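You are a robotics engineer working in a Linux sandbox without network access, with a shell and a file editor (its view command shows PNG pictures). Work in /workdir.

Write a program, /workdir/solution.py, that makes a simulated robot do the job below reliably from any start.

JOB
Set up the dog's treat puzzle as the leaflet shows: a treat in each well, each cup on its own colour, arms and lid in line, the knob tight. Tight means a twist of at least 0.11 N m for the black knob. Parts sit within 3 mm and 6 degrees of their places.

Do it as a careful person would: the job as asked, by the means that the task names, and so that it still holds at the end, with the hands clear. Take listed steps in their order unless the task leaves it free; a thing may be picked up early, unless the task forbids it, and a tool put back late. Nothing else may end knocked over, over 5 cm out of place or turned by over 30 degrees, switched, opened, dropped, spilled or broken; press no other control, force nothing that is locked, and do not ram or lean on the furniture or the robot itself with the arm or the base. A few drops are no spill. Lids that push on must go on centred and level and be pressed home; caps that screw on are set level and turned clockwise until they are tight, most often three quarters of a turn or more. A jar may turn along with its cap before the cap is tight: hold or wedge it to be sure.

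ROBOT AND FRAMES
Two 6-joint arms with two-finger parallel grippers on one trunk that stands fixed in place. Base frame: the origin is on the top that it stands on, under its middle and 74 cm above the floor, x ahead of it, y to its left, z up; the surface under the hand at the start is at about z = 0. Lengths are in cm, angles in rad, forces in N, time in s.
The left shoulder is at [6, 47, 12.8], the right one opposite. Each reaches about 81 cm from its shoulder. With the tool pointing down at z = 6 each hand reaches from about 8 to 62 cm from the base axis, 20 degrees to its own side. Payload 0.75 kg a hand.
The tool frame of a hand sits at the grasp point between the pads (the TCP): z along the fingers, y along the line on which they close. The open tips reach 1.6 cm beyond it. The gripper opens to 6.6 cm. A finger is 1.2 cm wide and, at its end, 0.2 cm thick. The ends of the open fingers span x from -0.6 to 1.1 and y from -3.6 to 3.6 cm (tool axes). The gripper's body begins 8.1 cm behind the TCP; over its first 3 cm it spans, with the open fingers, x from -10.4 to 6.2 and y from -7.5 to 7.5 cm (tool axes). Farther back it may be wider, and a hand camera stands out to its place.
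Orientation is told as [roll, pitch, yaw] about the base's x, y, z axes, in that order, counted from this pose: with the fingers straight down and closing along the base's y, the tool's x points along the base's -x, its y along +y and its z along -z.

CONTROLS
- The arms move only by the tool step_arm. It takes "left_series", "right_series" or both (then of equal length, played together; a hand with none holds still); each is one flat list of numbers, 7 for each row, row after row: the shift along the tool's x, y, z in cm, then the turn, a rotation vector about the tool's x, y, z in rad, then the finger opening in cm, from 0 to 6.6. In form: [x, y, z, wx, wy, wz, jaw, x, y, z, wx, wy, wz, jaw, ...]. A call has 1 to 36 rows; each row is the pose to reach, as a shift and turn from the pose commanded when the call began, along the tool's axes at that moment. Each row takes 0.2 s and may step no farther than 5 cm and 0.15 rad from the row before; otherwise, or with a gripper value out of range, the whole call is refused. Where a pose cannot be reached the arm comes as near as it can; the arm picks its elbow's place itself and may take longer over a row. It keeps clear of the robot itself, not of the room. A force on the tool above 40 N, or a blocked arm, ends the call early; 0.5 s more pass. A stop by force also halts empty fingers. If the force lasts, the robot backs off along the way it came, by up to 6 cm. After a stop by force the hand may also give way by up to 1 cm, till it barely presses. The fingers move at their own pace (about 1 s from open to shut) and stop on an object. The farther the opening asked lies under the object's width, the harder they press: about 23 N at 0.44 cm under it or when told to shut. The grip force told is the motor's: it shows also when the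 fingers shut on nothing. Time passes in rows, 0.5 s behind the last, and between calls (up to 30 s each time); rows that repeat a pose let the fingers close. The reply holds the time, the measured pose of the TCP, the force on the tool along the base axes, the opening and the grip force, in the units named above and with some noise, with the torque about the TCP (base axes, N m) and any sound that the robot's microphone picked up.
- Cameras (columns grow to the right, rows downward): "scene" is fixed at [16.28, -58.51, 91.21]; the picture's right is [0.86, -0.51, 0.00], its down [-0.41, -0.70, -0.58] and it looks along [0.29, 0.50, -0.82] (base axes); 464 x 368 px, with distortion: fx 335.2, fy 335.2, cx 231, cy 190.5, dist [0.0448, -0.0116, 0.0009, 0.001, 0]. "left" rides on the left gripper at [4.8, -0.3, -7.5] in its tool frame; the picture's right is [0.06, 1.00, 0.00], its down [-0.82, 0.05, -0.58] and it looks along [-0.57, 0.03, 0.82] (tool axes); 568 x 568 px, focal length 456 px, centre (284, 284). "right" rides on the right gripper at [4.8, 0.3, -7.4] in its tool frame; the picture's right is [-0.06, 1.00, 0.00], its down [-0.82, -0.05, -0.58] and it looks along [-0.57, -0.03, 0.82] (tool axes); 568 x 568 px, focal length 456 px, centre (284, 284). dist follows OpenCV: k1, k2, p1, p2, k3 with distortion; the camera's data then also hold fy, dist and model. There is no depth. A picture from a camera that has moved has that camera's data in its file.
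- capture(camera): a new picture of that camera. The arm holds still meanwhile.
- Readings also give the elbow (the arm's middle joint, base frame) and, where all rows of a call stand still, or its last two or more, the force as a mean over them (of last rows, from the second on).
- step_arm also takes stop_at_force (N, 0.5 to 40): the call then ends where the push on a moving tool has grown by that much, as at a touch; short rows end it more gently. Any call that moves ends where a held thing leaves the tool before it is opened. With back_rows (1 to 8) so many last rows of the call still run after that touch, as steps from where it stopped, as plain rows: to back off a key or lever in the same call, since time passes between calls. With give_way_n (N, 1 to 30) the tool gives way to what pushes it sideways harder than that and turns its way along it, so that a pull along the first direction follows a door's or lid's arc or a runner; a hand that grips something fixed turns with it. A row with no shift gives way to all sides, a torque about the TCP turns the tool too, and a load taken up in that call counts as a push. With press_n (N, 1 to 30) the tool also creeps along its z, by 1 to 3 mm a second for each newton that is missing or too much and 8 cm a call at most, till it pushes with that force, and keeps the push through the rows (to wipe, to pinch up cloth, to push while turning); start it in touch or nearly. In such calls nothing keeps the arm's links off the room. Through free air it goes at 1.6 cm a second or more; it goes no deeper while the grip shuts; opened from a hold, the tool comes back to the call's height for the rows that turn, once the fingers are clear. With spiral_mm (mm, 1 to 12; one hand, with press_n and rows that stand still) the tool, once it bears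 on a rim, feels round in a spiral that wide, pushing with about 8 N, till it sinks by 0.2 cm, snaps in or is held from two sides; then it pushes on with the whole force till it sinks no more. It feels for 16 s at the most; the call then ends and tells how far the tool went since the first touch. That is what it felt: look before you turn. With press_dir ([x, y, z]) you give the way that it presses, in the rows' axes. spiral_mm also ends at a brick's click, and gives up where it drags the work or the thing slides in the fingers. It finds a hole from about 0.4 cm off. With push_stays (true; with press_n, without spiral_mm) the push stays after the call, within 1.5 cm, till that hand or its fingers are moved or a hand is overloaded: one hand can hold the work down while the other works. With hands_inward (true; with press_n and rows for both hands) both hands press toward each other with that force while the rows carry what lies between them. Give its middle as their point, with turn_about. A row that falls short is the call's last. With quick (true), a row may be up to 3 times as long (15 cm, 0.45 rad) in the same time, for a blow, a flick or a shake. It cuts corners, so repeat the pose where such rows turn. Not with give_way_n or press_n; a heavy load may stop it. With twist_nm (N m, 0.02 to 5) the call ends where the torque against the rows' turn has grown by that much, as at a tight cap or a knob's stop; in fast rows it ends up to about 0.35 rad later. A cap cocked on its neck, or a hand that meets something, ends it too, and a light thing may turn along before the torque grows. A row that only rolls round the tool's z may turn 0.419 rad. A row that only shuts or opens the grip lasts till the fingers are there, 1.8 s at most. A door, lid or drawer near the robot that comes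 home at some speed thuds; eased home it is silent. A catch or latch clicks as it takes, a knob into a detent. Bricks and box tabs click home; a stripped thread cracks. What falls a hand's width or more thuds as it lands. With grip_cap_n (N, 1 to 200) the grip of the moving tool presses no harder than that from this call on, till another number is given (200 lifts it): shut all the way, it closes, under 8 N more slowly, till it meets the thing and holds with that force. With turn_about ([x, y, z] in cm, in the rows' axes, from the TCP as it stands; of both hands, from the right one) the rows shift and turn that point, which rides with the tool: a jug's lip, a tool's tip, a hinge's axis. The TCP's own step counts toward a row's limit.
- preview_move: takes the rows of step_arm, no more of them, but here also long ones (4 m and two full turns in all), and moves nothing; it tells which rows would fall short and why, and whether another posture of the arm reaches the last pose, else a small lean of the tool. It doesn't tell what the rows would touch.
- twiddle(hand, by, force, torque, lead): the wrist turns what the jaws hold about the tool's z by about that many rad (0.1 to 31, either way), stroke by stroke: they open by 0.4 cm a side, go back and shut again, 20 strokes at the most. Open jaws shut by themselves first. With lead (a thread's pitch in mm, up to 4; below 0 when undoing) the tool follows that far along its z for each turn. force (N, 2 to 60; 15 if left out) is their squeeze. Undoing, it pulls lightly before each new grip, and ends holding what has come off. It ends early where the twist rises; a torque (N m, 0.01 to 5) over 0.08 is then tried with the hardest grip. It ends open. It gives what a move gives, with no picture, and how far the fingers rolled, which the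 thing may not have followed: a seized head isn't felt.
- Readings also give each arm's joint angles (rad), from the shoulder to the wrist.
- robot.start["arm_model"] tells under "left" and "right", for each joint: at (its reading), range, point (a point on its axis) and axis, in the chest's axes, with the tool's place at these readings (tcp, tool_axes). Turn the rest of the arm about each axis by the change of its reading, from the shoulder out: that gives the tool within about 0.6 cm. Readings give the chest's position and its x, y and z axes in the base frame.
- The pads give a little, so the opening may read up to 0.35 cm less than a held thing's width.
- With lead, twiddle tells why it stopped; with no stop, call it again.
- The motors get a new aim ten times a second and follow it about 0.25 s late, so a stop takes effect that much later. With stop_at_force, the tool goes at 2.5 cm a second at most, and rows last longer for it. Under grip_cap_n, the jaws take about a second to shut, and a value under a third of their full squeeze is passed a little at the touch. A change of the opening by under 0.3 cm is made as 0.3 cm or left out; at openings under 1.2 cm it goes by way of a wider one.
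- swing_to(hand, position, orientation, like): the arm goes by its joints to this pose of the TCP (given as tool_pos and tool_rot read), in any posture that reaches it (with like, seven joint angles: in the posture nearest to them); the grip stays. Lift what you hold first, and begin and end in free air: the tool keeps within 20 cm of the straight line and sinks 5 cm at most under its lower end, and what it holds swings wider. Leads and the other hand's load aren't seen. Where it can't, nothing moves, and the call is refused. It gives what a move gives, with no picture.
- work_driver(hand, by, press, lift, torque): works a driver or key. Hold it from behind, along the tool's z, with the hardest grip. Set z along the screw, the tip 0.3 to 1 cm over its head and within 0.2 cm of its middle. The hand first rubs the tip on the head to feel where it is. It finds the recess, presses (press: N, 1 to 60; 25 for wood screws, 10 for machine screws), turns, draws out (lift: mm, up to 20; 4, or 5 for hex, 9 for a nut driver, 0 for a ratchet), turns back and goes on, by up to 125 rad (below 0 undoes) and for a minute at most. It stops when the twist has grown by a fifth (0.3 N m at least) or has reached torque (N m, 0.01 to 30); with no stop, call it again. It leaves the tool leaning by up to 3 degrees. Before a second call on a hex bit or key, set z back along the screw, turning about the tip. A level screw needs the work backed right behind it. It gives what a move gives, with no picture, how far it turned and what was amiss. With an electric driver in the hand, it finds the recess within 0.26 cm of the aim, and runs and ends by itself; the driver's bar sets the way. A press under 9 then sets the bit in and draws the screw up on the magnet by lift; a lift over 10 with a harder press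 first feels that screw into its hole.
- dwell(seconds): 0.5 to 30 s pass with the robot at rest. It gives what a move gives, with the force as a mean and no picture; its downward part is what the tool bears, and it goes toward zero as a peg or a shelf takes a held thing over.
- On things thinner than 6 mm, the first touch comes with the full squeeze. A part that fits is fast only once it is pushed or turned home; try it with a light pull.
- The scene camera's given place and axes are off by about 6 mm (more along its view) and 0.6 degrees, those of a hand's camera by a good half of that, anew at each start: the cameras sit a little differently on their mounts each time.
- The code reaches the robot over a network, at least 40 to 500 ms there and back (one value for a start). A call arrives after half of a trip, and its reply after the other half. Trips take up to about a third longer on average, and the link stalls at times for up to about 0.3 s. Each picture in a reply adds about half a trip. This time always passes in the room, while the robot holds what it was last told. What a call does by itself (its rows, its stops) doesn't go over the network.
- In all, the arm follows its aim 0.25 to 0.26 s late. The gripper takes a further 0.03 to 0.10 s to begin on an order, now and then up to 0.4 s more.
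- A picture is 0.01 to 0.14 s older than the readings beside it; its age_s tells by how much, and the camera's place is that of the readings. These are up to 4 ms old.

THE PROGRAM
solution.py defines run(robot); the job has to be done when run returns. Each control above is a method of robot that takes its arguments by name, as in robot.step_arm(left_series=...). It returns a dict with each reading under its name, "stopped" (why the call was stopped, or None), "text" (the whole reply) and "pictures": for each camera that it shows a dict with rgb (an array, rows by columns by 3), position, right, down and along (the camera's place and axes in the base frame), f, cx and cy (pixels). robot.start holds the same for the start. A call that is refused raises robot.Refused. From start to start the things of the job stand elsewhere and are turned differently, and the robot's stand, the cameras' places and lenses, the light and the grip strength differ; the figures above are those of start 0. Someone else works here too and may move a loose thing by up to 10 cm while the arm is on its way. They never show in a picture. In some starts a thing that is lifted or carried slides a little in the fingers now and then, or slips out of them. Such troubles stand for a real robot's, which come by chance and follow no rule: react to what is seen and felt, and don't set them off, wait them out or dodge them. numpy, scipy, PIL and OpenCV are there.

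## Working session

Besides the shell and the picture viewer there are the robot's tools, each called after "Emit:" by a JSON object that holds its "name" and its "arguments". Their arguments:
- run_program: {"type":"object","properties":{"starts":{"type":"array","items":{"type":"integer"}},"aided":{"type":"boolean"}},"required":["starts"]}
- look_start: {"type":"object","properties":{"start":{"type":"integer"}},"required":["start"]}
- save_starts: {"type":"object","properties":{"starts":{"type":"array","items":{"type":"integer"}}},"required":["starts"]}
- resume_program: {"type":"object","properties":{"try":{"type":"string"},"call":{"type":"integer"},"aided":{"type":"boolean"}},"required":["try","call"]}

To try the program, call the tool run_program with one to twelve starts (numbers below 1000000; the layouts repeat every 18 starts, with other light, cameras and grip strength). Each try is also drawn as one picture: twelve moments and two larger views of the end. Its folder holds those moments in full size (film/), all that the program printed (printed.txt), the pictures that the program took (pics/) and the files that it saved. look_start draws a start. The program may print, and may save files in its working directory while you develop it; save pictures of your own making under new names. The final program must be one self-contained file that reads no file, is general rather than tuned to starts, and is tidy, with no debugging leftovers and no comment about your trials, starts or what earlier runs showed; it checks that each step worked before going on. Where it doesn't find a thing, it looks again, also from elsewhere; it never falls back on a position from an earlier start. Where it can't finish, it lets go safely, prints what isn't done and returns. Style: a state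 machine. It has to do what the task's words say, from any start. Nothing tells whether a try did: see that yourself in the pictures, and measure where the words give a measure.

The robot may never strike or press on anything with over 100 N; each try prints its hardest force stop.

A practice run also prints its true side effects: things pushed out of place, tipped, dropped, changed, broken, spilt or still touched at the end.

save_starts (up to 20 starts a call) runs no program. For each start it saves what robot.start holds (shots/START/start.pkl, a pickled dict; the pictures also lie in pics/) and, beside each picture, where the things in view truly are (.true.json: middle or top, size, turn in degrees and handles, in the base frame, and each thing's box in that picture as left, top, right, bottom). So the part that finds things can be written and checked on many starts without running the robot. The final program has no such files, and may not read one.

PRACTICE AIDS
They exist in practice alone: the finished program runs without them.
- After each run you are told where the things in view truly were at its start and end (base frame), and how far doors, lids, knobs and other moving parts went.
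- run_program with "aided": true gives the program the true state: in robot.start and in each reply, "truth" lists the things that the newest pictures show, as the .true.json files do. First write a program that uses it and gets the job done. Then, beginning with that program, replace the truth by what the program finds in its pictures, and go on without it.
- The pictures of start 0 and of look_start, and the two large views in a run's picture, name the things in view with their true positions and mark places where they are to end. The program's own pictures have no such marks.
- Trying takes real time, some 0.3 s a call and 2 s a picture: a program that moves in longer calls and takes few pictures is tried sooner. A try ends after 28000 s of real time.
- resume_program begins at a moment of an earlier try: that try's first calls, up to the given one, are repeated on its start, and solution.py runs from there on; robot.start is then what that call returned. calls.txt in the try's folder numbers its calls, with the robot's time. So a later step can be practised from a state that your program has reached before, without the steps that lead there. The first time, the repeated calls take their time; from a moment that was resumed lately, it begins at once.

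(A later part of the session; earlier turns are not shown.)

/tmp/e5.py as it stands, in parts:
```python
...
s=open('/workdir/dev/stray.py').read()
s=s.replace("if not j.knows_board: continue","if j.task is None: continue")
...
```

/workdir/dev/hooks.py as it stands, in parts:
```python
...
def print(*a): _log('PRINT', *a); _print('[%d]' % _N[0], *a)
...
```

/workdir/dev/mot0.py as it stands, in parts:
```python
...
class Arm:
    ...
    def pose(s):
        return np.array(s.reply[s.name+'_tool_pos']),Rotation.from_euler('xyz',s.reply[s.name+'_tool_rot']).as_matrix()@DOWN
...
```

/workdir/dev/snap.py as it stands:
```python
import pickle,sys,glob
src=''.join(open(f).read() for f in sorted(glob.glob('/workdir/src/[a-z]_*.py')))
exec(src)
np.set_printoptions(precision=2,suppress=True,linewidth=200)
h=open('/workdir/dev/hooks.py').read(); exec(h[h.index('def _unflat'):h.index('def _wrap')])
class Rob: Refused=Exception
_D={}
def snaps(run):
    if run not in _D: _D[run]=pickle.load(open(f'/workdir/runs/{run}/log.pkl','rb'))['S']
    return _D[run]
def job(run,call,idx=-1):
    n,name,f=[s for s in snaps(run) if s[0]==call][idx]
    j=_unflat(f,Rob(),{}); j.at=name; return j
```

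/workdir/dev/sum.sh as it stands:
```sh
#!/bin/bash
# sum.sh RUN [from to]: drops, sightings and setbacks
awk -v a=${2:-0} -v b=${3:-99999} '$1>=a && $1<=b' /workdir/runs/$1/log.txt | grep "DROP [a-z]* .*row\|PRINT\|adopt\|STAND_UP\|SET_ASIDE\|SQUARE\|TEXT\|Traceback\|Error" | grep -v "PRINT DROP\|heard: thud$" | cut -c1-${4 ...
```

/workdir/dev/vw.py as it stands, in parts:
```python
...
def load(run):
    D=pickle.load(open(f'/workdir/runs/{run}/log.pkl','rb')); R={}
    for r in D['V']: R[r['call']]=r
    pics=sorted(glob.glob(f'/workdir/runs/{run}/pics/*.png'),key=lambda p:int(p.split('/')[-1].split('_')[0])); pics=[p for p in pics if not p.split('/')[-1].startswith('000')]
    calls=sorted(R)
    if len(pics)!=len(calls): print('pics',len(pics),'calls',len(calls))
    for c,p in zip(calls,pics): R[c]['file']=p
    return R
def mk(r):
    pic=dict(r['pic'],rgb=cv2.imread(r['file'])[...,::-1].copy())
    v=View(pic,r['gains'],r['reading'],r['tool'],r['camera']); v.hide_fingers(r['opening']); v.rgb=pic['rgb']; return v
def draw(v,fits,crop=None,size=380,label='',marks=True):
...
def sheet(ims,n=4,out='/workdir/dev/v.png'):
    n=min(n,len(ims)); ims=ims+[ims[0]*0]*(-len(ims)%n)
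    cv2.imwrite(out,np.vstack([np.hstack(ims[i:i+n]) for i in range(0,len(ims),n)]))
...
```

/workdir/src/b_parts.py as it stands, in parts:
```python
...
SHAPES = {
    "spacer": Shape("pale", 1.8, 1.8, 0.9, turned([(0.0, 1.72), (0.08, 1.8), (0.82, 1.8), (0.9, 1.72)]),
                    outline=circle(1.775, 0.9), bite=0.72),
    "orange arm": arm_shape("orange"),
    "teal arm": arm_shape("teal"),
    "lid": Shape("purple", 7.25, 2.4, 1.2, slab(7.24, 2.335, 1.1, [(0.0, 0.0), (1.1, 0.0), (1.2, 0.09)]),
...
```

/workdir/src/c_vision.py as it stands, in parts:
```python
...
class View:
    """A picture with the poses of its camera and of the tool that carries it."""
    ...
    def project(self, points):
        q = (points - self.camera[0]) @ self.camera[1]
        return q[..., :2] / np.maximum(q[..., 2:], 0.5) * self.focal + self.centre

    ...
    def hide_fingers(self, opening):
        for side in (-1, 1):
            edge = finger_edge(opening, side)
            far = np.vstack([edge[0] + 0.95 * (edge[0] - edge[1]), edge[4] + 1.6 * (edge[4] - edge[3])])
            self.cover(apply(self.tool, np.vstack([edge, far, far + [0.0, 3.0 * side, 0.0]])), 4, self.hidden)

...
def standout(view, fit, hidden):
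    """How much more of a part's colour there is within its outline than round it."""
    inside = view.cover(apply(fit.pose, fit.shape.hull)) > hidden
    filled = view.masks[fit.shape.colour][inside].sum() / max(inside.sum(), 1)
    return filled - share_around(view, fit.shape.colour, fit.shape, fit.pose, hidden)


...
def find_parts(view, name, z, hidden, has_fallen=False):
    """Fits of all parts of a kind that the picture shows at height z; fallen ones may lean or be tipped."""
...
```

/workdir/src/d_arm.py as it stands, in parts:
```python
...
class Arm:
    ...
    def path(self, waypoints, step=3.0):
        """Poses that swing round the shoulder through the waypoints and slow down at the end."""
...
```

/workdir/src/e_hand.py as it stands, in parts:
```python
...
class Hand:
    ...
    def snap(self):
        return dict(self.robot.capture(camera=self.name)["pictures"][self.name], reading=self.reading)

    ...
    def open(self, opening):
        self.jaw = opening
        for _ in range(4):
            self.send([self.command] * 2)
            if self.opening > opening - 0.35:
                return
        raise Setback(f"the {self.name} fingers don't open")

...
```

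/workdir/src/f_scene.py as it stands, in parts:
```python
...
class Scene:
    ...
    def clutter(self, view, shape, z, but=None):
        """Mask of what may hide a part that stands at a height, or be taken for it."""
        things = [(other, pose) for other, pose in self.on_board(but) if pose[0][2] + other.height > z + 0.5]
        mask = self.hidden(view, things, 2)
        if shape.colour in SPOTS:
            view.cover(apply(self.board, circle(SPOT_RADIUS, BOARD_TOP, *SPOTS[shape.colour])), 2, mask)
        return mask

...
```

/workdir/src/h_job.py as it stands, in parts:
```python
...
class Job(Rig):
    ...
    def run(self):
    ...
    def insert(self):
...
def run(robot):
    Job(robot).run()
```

```bash
cd /workdir && dev/sum.sh 029_start1 300 420; grep -v "board\|nudge" runs/029_start5/log.txt | awk '$1>=335 && $1<=381' | cut -c1-140 | grep -v "settle\|inspect [otl]"; cat > /tmp/t.py <<'EOF'
import sys; sys.path.insert(0,'/workdir/dev')
from vw import *
ims=[]
def add(run,lo,n,p,w):
    R=load(run)
    for c in [c for c in R if c>=lo][:n]:
        v=mk(R[c]); u=v.project(np.array(p,float)).astype(int); ww=min(568,int(w*v.focal/norm(v.camera[0]-p)))
        ims.append(draw(v,[],(int(np.clip(u[0]-ww//2,0,568-ww)),int(np.clip(u[1]-ww//2,0,568-ww)),ww),250,run[-2:]+' '+str(c)))
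if __name__=='__main__':
    add('029_start5',335,3,(40.4,31.7,1.4),7); add('029_start5',368,3,(40.8,.4,3.8),7)
    add('029_start14',54,1,(54.8,44.5,.5),12); add('029_start14',90,1,(32.3,33.5,3),12)
    add('029_start0',98,2,(33.7,-1.5,4),20)
    sheet(ims,5)
EOF
cp /tmp/t.py dev/at.py; python3 dev/at.py
```

```text
 305 DROP knob on the post row 9 of 15 tilt 0.0 from [34.1   9.07 11.37]
 324   adopt [('knob', [43.3, 25.6, 0.2], 'yaw 105 lean 0')]
 346    TEXT step_arm the left tool went since the first touch: [0.24, -0.42, -0.57]
 349 PRINT the knob doesn't sit on the post
 383 PRINT the knob doesn't sit on the post
 387   adopt [('knob/0', [34.9, -5.0, 9.0], 'yaw 158 lean 0')]
 399 STAND_UP  
 410   adopt [('knob', [34.8, -58.0, 0.2], 'yaw 158 lean 0')]
 335   adopt [('knob', [40.4, 31.7, 0.1], 'yaw 59 lean 0')]
 335 PLAN  
 335 APPROACH  left yaw -0.42 tilt 0.00 along 0.0 cost 0.00 spot None
 338   refit knob seen 1.00 match 1.00 tw [ 0.22  0.28 -0.29] [-0. -0. -0.]
 338 GRASP  
 340   refit knob seen 1.00 match 1.00 tw [ 0.02  0.01 -0.24] [-0. -0. -0.]
 344   jaw (15.0,) 3.27 calls 1 tips 0.69
 346   load seen 0.57 match 0.76 d [-0.03  0.   -0.06] [-0. -0.  0.] at [-0.01  0.    2.63] open 3.27
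 346 CARRY  
 349   load seen 0.57 match 0.82 d [ 0.01 -0.03 -0.05] [-0. -0.  0.] at [ 0.   -0.02  2.58] open 3.27
 349 LOWER  left yaw -0.94 tilt 0.00 along 0.0 cost 0.00 spot None
 351   load seen 0.57 match 0.88 d [ 0.05  0.   -0.05] [-0. -0.  0.] at [ 0.05 -0.02  2.53] open 3.27
 354 INSERT  
 355 RELEASE  
 356   jaw (4.7,) 4.75 calls 1 tips 10.91
 357 CHECK  
 358   inspect knob seen 1.00 match 0.03 off [-0.07 -0.05 -0.  ] yaw -73.2 +-47.1
 360   inspect knob seen 1.00 match 0.08 off [ 0.11  0.18 -0.01] yaw -73.2 +-31.9
 362   inspect knob seen 1.00 match 0.27 off [ 0.31 -0.31  0.08] yaw -73.2 +-18.1
 364   inspect knob seen 1.00 match 0.22 off [-0.03 -0.78  0.1 ] yaw -73.1 +-17.6
 364 PRINT the knob doesn't sit on the post
 364 RECOVER  
 366 NEXT_STEP  
 366 LOCATE knob on the post 
 368   adopt [('knob/0', [40.8, 0.4, 2.3], 'yaw -67 lean 0')]
 368 PLAN  
 368 APPROACH  right yaw -1.17 tilt -0.60 along 0.0 cost 0.53 spot None
 373   refit knob/0 seen 1.00 match 0.97 tw [ 0.1  -0.09  0.08] [0.  0.  3.8]
 373 GRASP  
 375   refit knob/0 seen 1.00 match 0.97 tw [-0.02  0.02 -0.  ] [-0.  -0.   2.4]
 379   jaw (15.0,) 3.19 calls 1 tips 2.77
 381   load seen 0.66 match 0.94 d [-0.14 -0.02 -0.04] [-0.1 -3.3  0.2] at [-0.57 -0.02  1.89] open 3.19
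 381 CARRY  
 381 STAND_UP  
 381 PRINT there is no room to stand the knob up
```

View /workdir/dev/v.png

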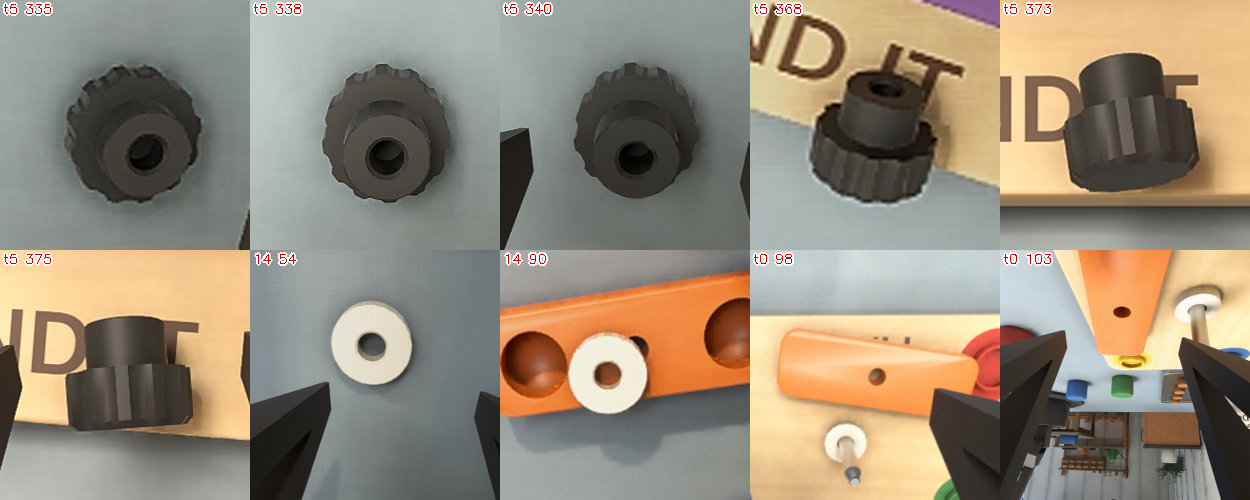

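```bash
cd /workdir && for r in 3:650:760 16:765:855 1:825:870 6:585:612 11:265:275; do IFS=: read s a b <<< "$r"; echo == $s; dev/sum.sh 029_start$s $a $b 230| grep -v "Not done"; done; grep "refit\|APPROACH" runs/029_start6/log.txt | awk '$1>=560 && $1<=605' | cut -c1-120; awk '$1>=262 && $1<=280' runs/029_start11/log.txt | grep "board\|load" | cut -c1-170; awk '$1>=735 && $1<=749' runs/029_start1/log.txt | cut -c1-120 | tail -12; cat > /tmp/t.py <<'EOF'
import sys; sys.path.insert(0,'/workdir/dev')
from at import *
add('029_start6',589,2,(42.3,-25.7,2),12); add('029_start1',862,2,(19.9,-44.7,2),25)
for r in ('029_start3','029_start16','029_start1'):
    im=cv2.imread(f'/workdir/runs/{r}/film.png'); print(im.shape)
sheet(ims,4,'/workdir/dev/v2.png')
fs=[cv2.imread(sorted(glob.glob(f'/workdir/runs/{r}/film/*'))[-1])[:,70:570] for r in ('029_start3','029_start16')]
cv2.imwrite('/workdir/dev/v.png',np.vstack([cv2.imread('/workdir/dev/v2.png'),np.hstack(fs)]))
EOF
python3 /tmp/t.py
```

```text
== 3
 656 DROP yellow cup on its colour row 18 of 20 tilt 0.0 from [ 45.91 -12.67  11.93]
 668 PRINT the yellow cup doesn't sit on its colour
 755 PRINT no yellow cup can be found
== 16
 770 DROP green cup on its colour row 11 of 21 tilt 0.6 from [26.35  0.5  16.58]
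 851 PRINT no green cup can be found
== 1
 830 DROP green cup on its colour row 4 of 8 tilt 0.8 from [ 36.46 -21.01   9.23]
 863   adopt [('green cup/0', [19.6, -44.7, 0.1], 'yaw 95 lean 0')]
 866   adopt [('green cup/0', [19.6, -44.6, -0.0], 'yaw 95 lean 0')]
 866 PRINT no hand can take the green cup
== 6
 586   adopt [('treat', [44.3, -25.2, 0.2], 'yaw 28 lean 0')]
 589 PRINT the treat isn't where it was
 593   adopt [('treat', [43.6, -25.7, 0.3], 'yaw 26 lean 0')]
 596 PRINT the treat isn't where it was
 600   adopt [('treat', [43.7, -25.6, 0.3], 'yaw 26 lean 0')]
 603 PRINT the treat isn't where it was
 607   adopt [('treat', [43.6, -25.6, 0.3], 'yaw 26 lean 0')]
 610 PRINT the treat isn't where it was
== 11
 272 PRINT the board isn't where it was
 586 APPROACH  right yaw 0.52 tilt 0.60 along 0.0 cost 0.00 spot None
 589   refit treat seen 1.00 match 0.58 tw [-1.19 -0.65  0.09] [ 0. -0. -0.]
 593 APPROACH  right yaw 0.78 tilt 0.60 along 0.0 cost 0.07 spot None
 596   refit treat seen 1.00 match 0.62 tw [-0.59 -0.17  0.08] [ 0. -0.  0.]
 600 APPROACH  right yaw 6.54 tilt 0.60 along 0.0 cost 0.07 spot None
 603   refit treat seen 1.00 match 0.58 tw [-0.51 -0.29  0.09] [-0. -0.  0.]
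 266   load seen 0.65 match 1.00 d [-0.11 -0.02  0.05] [ 0.  0. -0.] at [ 0.85 -0.02  2.44] open 2.24
 270   load seen 0.65 match 1.00 d [0. 0. 0.] [ 0.  0. -0.] at [ 0.85 -0.02  2.44] open 2.24
 270   board right OK seen 0.54 match 1.00 tw [ 0.    0.02 -0.04] [-0.2  0.2  0. ] slack 0.014 strain 3 [35.61  5.17] 59.1
 272   load seen 0.65 match 1.00 d [ 0.01 -0.   -0.01] [ 0.  0. -0.] at [ 0.86 -0.02  2.43] open 2.24
 272   board right FAIL seen 0.47 match 1.00 tw [0.04 0.08 0.35] [-0.  -0.  -0.1] slack 0.016 strain 53 [35.61  5.17] 59.1
 272 PRINT the board isn't where it was
 276   load seen 0.65 match 1.00 d [-0.01  0.    0.01] [ 0.  0. -0.] at [ 0.86 -0.02  2.44] open 2.24
 276   board right OK seen 0.54 match 1.00 tw [ 0.03  0.02 -0.03] [-0.1  0.  -0.1] slack 0.015 strain 1 [35.63  5.18] 59.0
 278   load seen 0.65 match 1.00 d [ 0.01 -0.   -0.01] [ 0.  0. -0.] at [ 0.87 -0.02  2.42] open 2.24
 278   board right OK seen 0.37 match 1.00 tw [-0.    0.05  0.05] [-0.2  0.1  0. ] slack 0.018 strain 2 [35.62  5.19] 59.1
 741   inspect teal arm seen 0.00 match 0.00 off [0. 0. 0.] yaw -0.5 +-57.3
 741   inspect orange arm seen 0.00 match 0.00 off [0. 0. 0.] yaw -0.2 +-57.3
 742     nudge z 4.35 miss [ 0.1   0.07 -0.02] ang 0.6 
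 743     nudge z 4.35 miss [0.13 0.07 0.28] ang 0.6 
 744     nudge z 4.35 miss [-0.01 -0.04  0.25] ang 0.9 
 745     nudge z 4.35 miss [-0.12 -0.01 -0.24] ang 1.1 
 746     nudge z 4.35 miss [-0.01 -0.05 -0.3 ] ang 0.8 
 747     nudge z 4.35 miss [-0.   -0.14 -0.14] ang 0.8 
 748     nudge z 4.35 miss [0.08 0.08 0.05] ang 0.8 
 749     nudge z 4.35 miss [0.05 0.2  0.08] ang 1.0 
 749 PRINT the right hand doesn't come to rest where it should
 749 RECOVER  
(1000, 1280, 3)
(1000, 1280, 3)
(1000, 1280, 3)
```

View /workdir/dev/v.png

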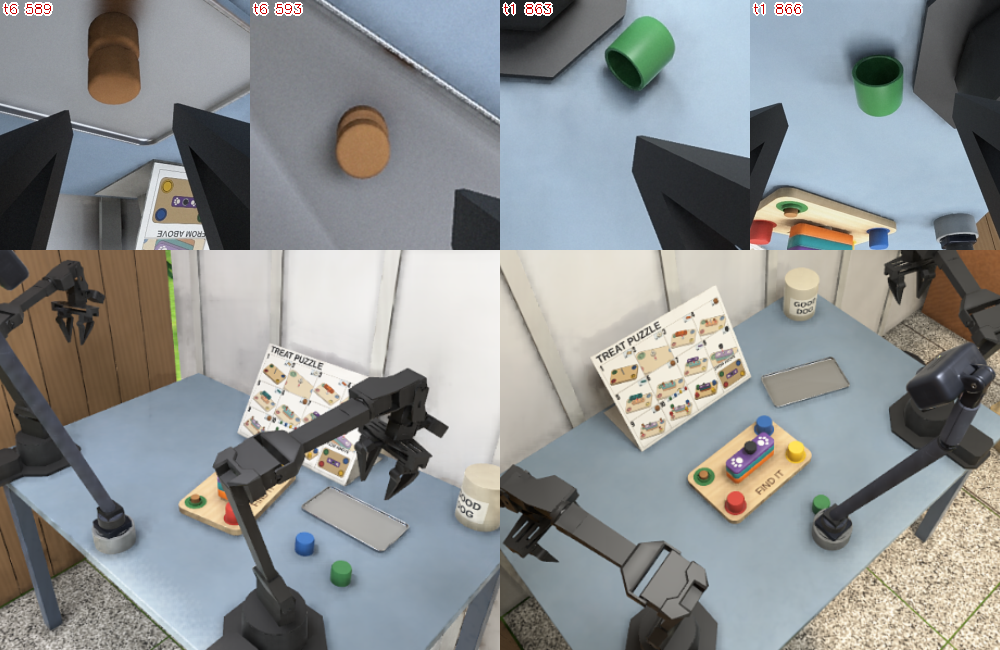

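```bash
cd /workdir && cat > /tmp/t.py <<'EOF'
import sys; sys.path.insert(0,'/workdir/dev')
from at import *
add('029_start3',658,4,(47,-12,4),26)
sheet(ims,4)
EOF
python3 /tmp/t.py; python3 - <<'EOF'
import sys; sys.path.insert(0,'/workdir/dev')
exec(open('/workdir/dev/snap.py').read())
from vw import load
def V(r):
    v=View(dict(r['pic'],rgb=cv2.imread(r['file'])[...,::-1].copy()),r['gains'],r['reading'],r['tool'],r['camera']); v.hide_fingers(r['opening']); return v
for run,c,name in (('029_start14',54,'spacer'),('029_start5',122,'treat'),('029_start1',260,'lid'),('029_start6',108,'orange arm'),('029_start6',467,'treat')):
    R=load(run); v=V(R[c]); j=job(run,max(s[0] for s in snaps(run) if s[0]<c))
    print(run,c,j.part.pose[0],[(round(f[2],2),round(f[3],2)) for f in R[c]['fits']][:4])
    for z in (0,.2):
        h=j.scene.clutter(v,SHAPES[name],z)
        print('  ',z,[(f.pose[0],round(f.match,2),round(f.seen,2),round(standout(v,f,h),2)) for f in find_parts(v,name,z,h,True)])
    print('   next',[l[:110] for l in open(f'/workdir/runs/{run}/log.txt') if 'adopt' in l and int(l.split()[0])>c][:1])
EOF
```

```text
029_start14 54 [55.06 45.75  0.02] [(np.float64(0.13), np.float64(1.0)), (np.float64(0.42), np.float64(0.6)), (np.float64(0.5), np.float64(0.57)), (np.float64(0.5), np.float64(0.6))]
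   0 []
   0.2 []
   next ["  58   adopt [('spacer', [54.8, 44.5, 0.2], 'yaw 1 lean 0')]\n"]
029_start5 122 [-10.55 -24.59   0.4 ] [(np.float64(0.0), np.float64(1.0))]
   0 []
   0.2 []
   next [" 136   adopt [('treat', [51.2, -19.6, 0.2], 'yaw 26 lean 0'), ('treat', [51.6, -25.0, 0.2], 'yaw 23 lean 0'), "]
029_start1 260 [16.73 32.61  0.35] [(np.float64(0.02), np.float64(0.77)), (np.float64(1.0), np.float64(0.4)), (np.float64(0.46), np.float64(0.62)), (np.float64(0.45), np.float64(0.58))]
   0 []
   0.2 []
   next [" 265   adopt [('lid', [19.1, 25.6, 0.5], 'yaw 56 lean 0')]\n"]
029_start6 108 [46.05 26.82  0.26] [(np.float64(0.06), np.float64(0.75)), (np.float64(0.12), np.float64(0.26)), (np.float64(0.35), np.float64(0.37)), (np.float64(0.41), np.float64(0.21))]
   0 []
   0.2 []
   next [" 112   adopt [('orange arm', [53.4, 28.4, 0.3], 'yaw 86 lean 0')]\n"]
029_start6 467 [ 43.84 -27.6    0.22] [(np.float64(0.02), np.float64(1.0)), (np.float64(0.33), np.float64(1.0)), (np.float64(0.23), np.float64(1.0)), (np.float64(0.2), np.float64(1.0))]
   0 []
   0.2 []
   next [" 471   adopt [('treat', [49.4, -20.8, 0.2], 'yaw 49 lean 0'), ('treat', [48.4, -31.9, 0.2], 'yaw 35 lean 0'), "]
```

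View /workdir/dev/v.png

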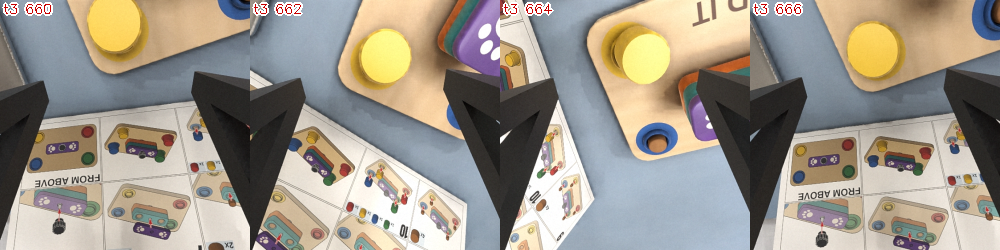

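```bash
cd /workdir; wc -l src/*.py; cat src/a_head.py src/b_parts.py
```

```text
   99 src/a_head.py
  155 src/b_parts.py
  353 src/c_vision.py
  185 src/d_arm.py
  255 src/e_hand.py
  269 src/f_scene.py
  106 src/g_rig.py
  621 src/h_job.py
 2043 total
"""Sets up the dog's treat puzzle with two soft arms and their hand cameras.

Lengths are in cm, angles in rad. A pose is a pair (position, rotation matrix); the
origin of a part is the middle of its underside. The arms' readings are some degrees
off, so each hand is calibrated on its own fingers and on the puzzle board, and every
grasp and placement is aimed from a fresh close picture.
"""
from dataclasses import dataclass, field, replace
from itertools import chain, product, takewhile

import cv2
import numpy as np
from numpy.linalg import norm
from scipy import ndimage
from scipy.spatial.transform import Rotation

# ---------------------------------------------------------------- geometry

UP = np.array([0.0, 0.0, 1.0])
DOWN = np.diag([-1.0, 1.0, -1.0])


def rz(a):
    c, s = np.cos(a), np.sin(a)
    return np.array([[c, -s, 0.0], [s, c, 0.0], [0.0, 0.0, 1.0]])


def ry(a):
    c, s = np.cos(a), np.sin(a)
    return np.array([[c, 0.0, s], [0.0, 1.0, 0.0], [-s, 0.0, c]])


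def rexp(w):
    return cv2.Rodrigues(np.array(w, float))[0]


def rlog(R):
    return Rotation.from_matrix(R).as_rotvec()


def wrap(a, period=2 * np.pi):
    return (a + period / 2) % period - period / 2


def heading(R):
    """Turn about the vertical of a part, or of a tool that points downward."""
    return np.arctan2(-R[0, 1], R[1, 1])


def lean(R):
    return np.arccos(min(1.0, abs(R[2, 2])))


def attitude(yaw, tilt=0.0):
    """Tool axes with level jaws and the fingers tilted towards the heading yaw."""
    return rz(yaw) @ ry(-tilt) @ DOWN


def compose(a, b):
    return a[0] + a[1] @ b[0], a[1] @ b[1]


def invert(a):
    return -a[1].T @ a[0], a[1].T


def apply(pose, points):
    return pose[0] + np.asarray(points) @ pose[1].T


def raised(pose, dz):
    return pose[0] + dz * UP, pose[1]


def backed(tool, distance):
    """The tool's pose, drawn back along its fingers."""
    return tool[0] - distance * tool[1][:, 2], tool[1]


def upright(x, y, z, yaw=0.0):
    return np.array([x, y, z], float), rz(yaw)


def circle(radius, z=0.0, x=0.0, y=0.0, n=48):
    t = np.arange(n) * 2 * np.pi / n
    return np.c_[x + radius * np.cos(t), y + radius * np.sin(t), np.full(n, z)]


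def slab(half_x, half_y, corner, levels):
    """Hull points of a rounded box; levels are pairs (height, inset)."""
    return np.vstack([circle(corner - inset, z, sx * (half_x - corner), sy * (half_y - corner), n=24)
                      for z, inset in levels for sx in (-1, 1) for sy in (-1, 1)])


def turned(levels):
    """Hull points of a round thing; levels are pairs (height, radius)."""
    return np.vstack([circle(radius, z) for z, radius in levels])


# ---------------------------------------------------------------- the things

@dataclass
class Shape:
    colour: str
    half_length: float
    half_width: float
    height: float
    hull: np.ndarray
    outline: np.ndarray = None                      # what shows as its colour, if not the hull
    holes: list = field(default_factory=list)       # (x, radius) of rims in the top face
    spots: list = field(default_factory=list)       # (x, y, colour) of discs on the top face
    ends: list = field(default_factory=list)        # (pose, is open) of a hollow part's ends, z outward
    bite: float = 1.0                               # fingertips this far below the top
    pad: float = 0.25                               # held this far along the tool's x
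    squeeze: float = 15.0                           # N
    roughness: float = 0.0                          # how far flutes stray from the hull
    is_tipped: bool = False

    def __post_init__(self):
        self.is_round = self.half_length == self.half_width
        if self.is_round:
            self.top = np.vstack([circle(self.half_width * k, self.height, n=n) for k, n in ((1, 16), (0.5, 6))])
        else:
            self.top = np.array([(x, y, self.height) for x in np.linspace(-1, 1, 21) * self.half_length
                                 for y in np.linspace(-1, 1, 7) * self.half_width])


BOARD_TOP = 2.3
POST_TOP = 10.3
KNOB_LOOSE, KNOB_HOME = 9.85, 9.1                   # its underside before and after it is screwed down
RING_TOP = 3.0
TRAY_TOP = 0.4
SPOT_RADIUS = 2.9
SPOTS = {"red": (-11.5, -6.2), "yellow": (11.5, -6.2), "blue": (11.5, 6.2), "green": (-11.5, 6.2)}
ARM_WELL = 4.8
ARM_WELL_DEPTH = 1.8
BORE = (0.0, 0.65)
CUP_WALL = 0.3


def arm_shape(colour):
    hull = slab(7.27, 2.365, 1.05, [(0.0, 0.0), (2.3, 0.0)])
    return Shape(colour, 7.25, 2.4, 2.3, hull, holes=[BORE, (-ARM_WELL, 1.58), (ARM_WELL, 1.58)], bite=1.9, squeeze=20.0)


def cup_shape(colour):
    ends = [((np.zeros(3), DOWN), True), (upright(0.0, 0.0, 3.8), False)]
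    return Shape(colour, 2.3, 2.3, 3.8, turned([(0.0, 2.3), (3.5, 2.3), (3.8, 2.15)]), ends=ends, bite=2.0, squeeze=10.0)


def moved(shape, pose, **changes):
    ends = [(compose(pose, end), is_open) for end, is_open in shape.ends]
    return replace(shape, hull=apply(pose, shape.hull), ends=ends, is_tipped=True, **changes)


def on_its_side(shape):
    """A round part that lies with its top towards x."""
    radius, length = shape.half_width, shape.height
    return moved(shape, (np.array([-length / 2, 0.0, radius]), ry(np.pi / 2)),
                 half_length=length / 2, height=2 * radius, bite=radius + 0.8, pad=0.25 + 0.22 * length)


def on_its_head(shape):
    mouth = [(0.0, shape.half_width - CUP_WALL)] if shape.ends else []
    return moved(shape, (shape.height * UP, DOWN), holes=mouth, bite=shape.height / 2 + 0.8)


BOARD = Shape("wood", 15.5, 10.0, BOARD_TOP, slab(15.5, 10.0, 2.5, [(0.0, 0.0), (2.15, 0.0), (BOARD_TOP, 0.15)]),
              spots=[(x, y, colour) for colour, (x, y) in SPOTS.items()])
POST = Shape("wood", 0.6, 0.6, POST_TOP, turned([(BOARD_TOP, 0.6), (POST_TOP, 0.6)]))
SUNK_TREAT = Shape(None, 1.2, 1.2, 1.5, circle(1.17, 1.5))
SHAPES = {
    "spacer": Shape("pale", 1.8, 1.8, 0.9, turned([(0.0, 1.72), (0.08, 1.8), (0.82, 1.8), (0.9, 1.72)]),
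                    outline=circle(1.775, 0.9), bite=0.72),
    "orange arm": arm_shape("orange"),
    "teal arm": arm_shape("teal"),
    "lid": Shape("purple", 7.25, 2.4, 1.2, slab(7.24, 2.335, 1.1, [(0.0, 0.0), (1.1, 0.0), (1.2, 0.09)]),
                 holes=[BORE], squeeze=20.0),
    "knob": Shape("dark", 1.7, 1.7, 2.8, turned([(0.0, 1.1), (1.5, 1.65), (2.57, 1.65), (2.8, 1.42)]),
                  bite=1.6, pad=0.0, roughness=0.08),
    "treat": Shape("brown", 1.2, 1.2, 1.6, turned([(0.0, 1.12), (0.1, 1.18), (1.5, 1.18), (1.6, 1.08)]),
                   bite=0.7, squeeze=5.0),
    **{colour + " cup": cup_shape(colour) for colour in SPOTS},
}
TIPPED = {name: [on_its_side(shape)] + [on_its_head(shape)] * (name != "treat")
          for name, shape in SHAPES.items() if shape.height > shape.half_length}


@dataclass(eq=False)
class Step:
    """One line of the leaflet: a kind of part and its seat, in the board's frame."""
    name: str
    where: str
    seat: tuple
    entry: float                # from this height down its underside is guided
    rim: float = 0.0            # the fingertips stay above this
    carrier: "Step" = None      # the arm whose well is the seat


def leaflet():
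    steps, z = [], BOARD_TOP
    for name in ("spacer", "orange arm", "teal arm", "lid", "knob"):
        layer = Step(name, "on the post", (0.0, 0.0, KNOB_LOOSE if name == "knob" else z), POST_TOP)
        z += SHAPES[name].height
        steps.append(layer)
        steps += [Step("treat", "in the " + name, (x, 0.0, z - ARM_WELL_DEPTH), z, z, layer)
                  for x, _ in SHAPES[name].holes[1:]]
    steps += [Step("treat", f"in the {colour} well", (x, y, BOARD_TOP), RING_TOP, RING_TOP)
              for colour, (x, y) in SPOTS.items()]
    steps += [Step(colour + " cup", "on its colour", (x, y, BOARD_TOP), BOARD_TOP + SHAPES["treat"].height)
              for colour, (x, y) in SPOTS.items()]
    return steps


FULL_OPENING = 6.6
TIP = np.array([0.3, 0.0, 1.6])                     # between the fingertips, in the tool frame
LOW_CORNERS = np.array([[0.9, 0.0, 1.6], [6.5, 0.0, -6.5]])     # of fingers and camera, when they tilt ahead


def finger_edge(opening, side):
    """The corners that outline a finger in its hand's camera, in the tool frame."""
    corners = np.array([[1.74, 1.56, -2.4], [0.815, 0.166, 1.6], [0.815, 0.0, 1.6],
                        [-0.172, 0.0, 1.6], [-1.586, 0.387, -2.4]])
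    return (corners + [0.0, opening / 2, 0.0]) * [1.0, side, 1.0]


def tip_level(tool):
    return apply(tool, TIP)[2] - 0.55 * abs(tool[1][2, 0])


def grip_pose(shape, pose, yaw, tilt, along):
    """The tool's pose when it holds a part, some way along it from its middle."""
    axes, (x, y, _) = attitude(yaw, tilt), along * rz(yaw)[:, 0] @ pose[1]
    middle = apply(pose, [x, y, shape.height - shape.bite / 2]) + 0.45 * abs(np.sin(tilt)) * UP
    return middle - axes @ [shape.pad, 0.0, TIP[2] - shape.bite / 2 / np.cos(tilt)], axes


def gripper_gap(points, tool, opening):
    """Least distance from points to the fingers, the gripper's body and its camera."""
    x, y, z = apply(invert(tool), points[points[:, 2] > tip_level(tool) - 0.05]).T
    y, back = np.abs(y), TIP[2] - z
    fingers = [-back, back - 10, opening / 2 - y, y - opening / 2 - 0.2 - 0.37 * back,
               x - 0.9 - 0.25 * back, -0.3 - 0.36 * back - x]
    body = [z + 8.1, -24 - z, y - 7.5, x - 6.2, -10.4 - x]
    camera = [z + 6.5, -14 - z, y - 2.5, x - 7.5, 3.0 - x]
    return min(np.max(sides, axis=0).min(initial=20.0) for sides in (fingers, body, camera))


def part_gap(points, shape, pose):
    """Least distance from points to a carried part."""
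    x, y, z = apply(invert(pose), points).T
    return np.max([np.abs(x) - shape.half_length, np.abs(y) - shape.half_width, -z], axis=0).min(initial=20.0)
```

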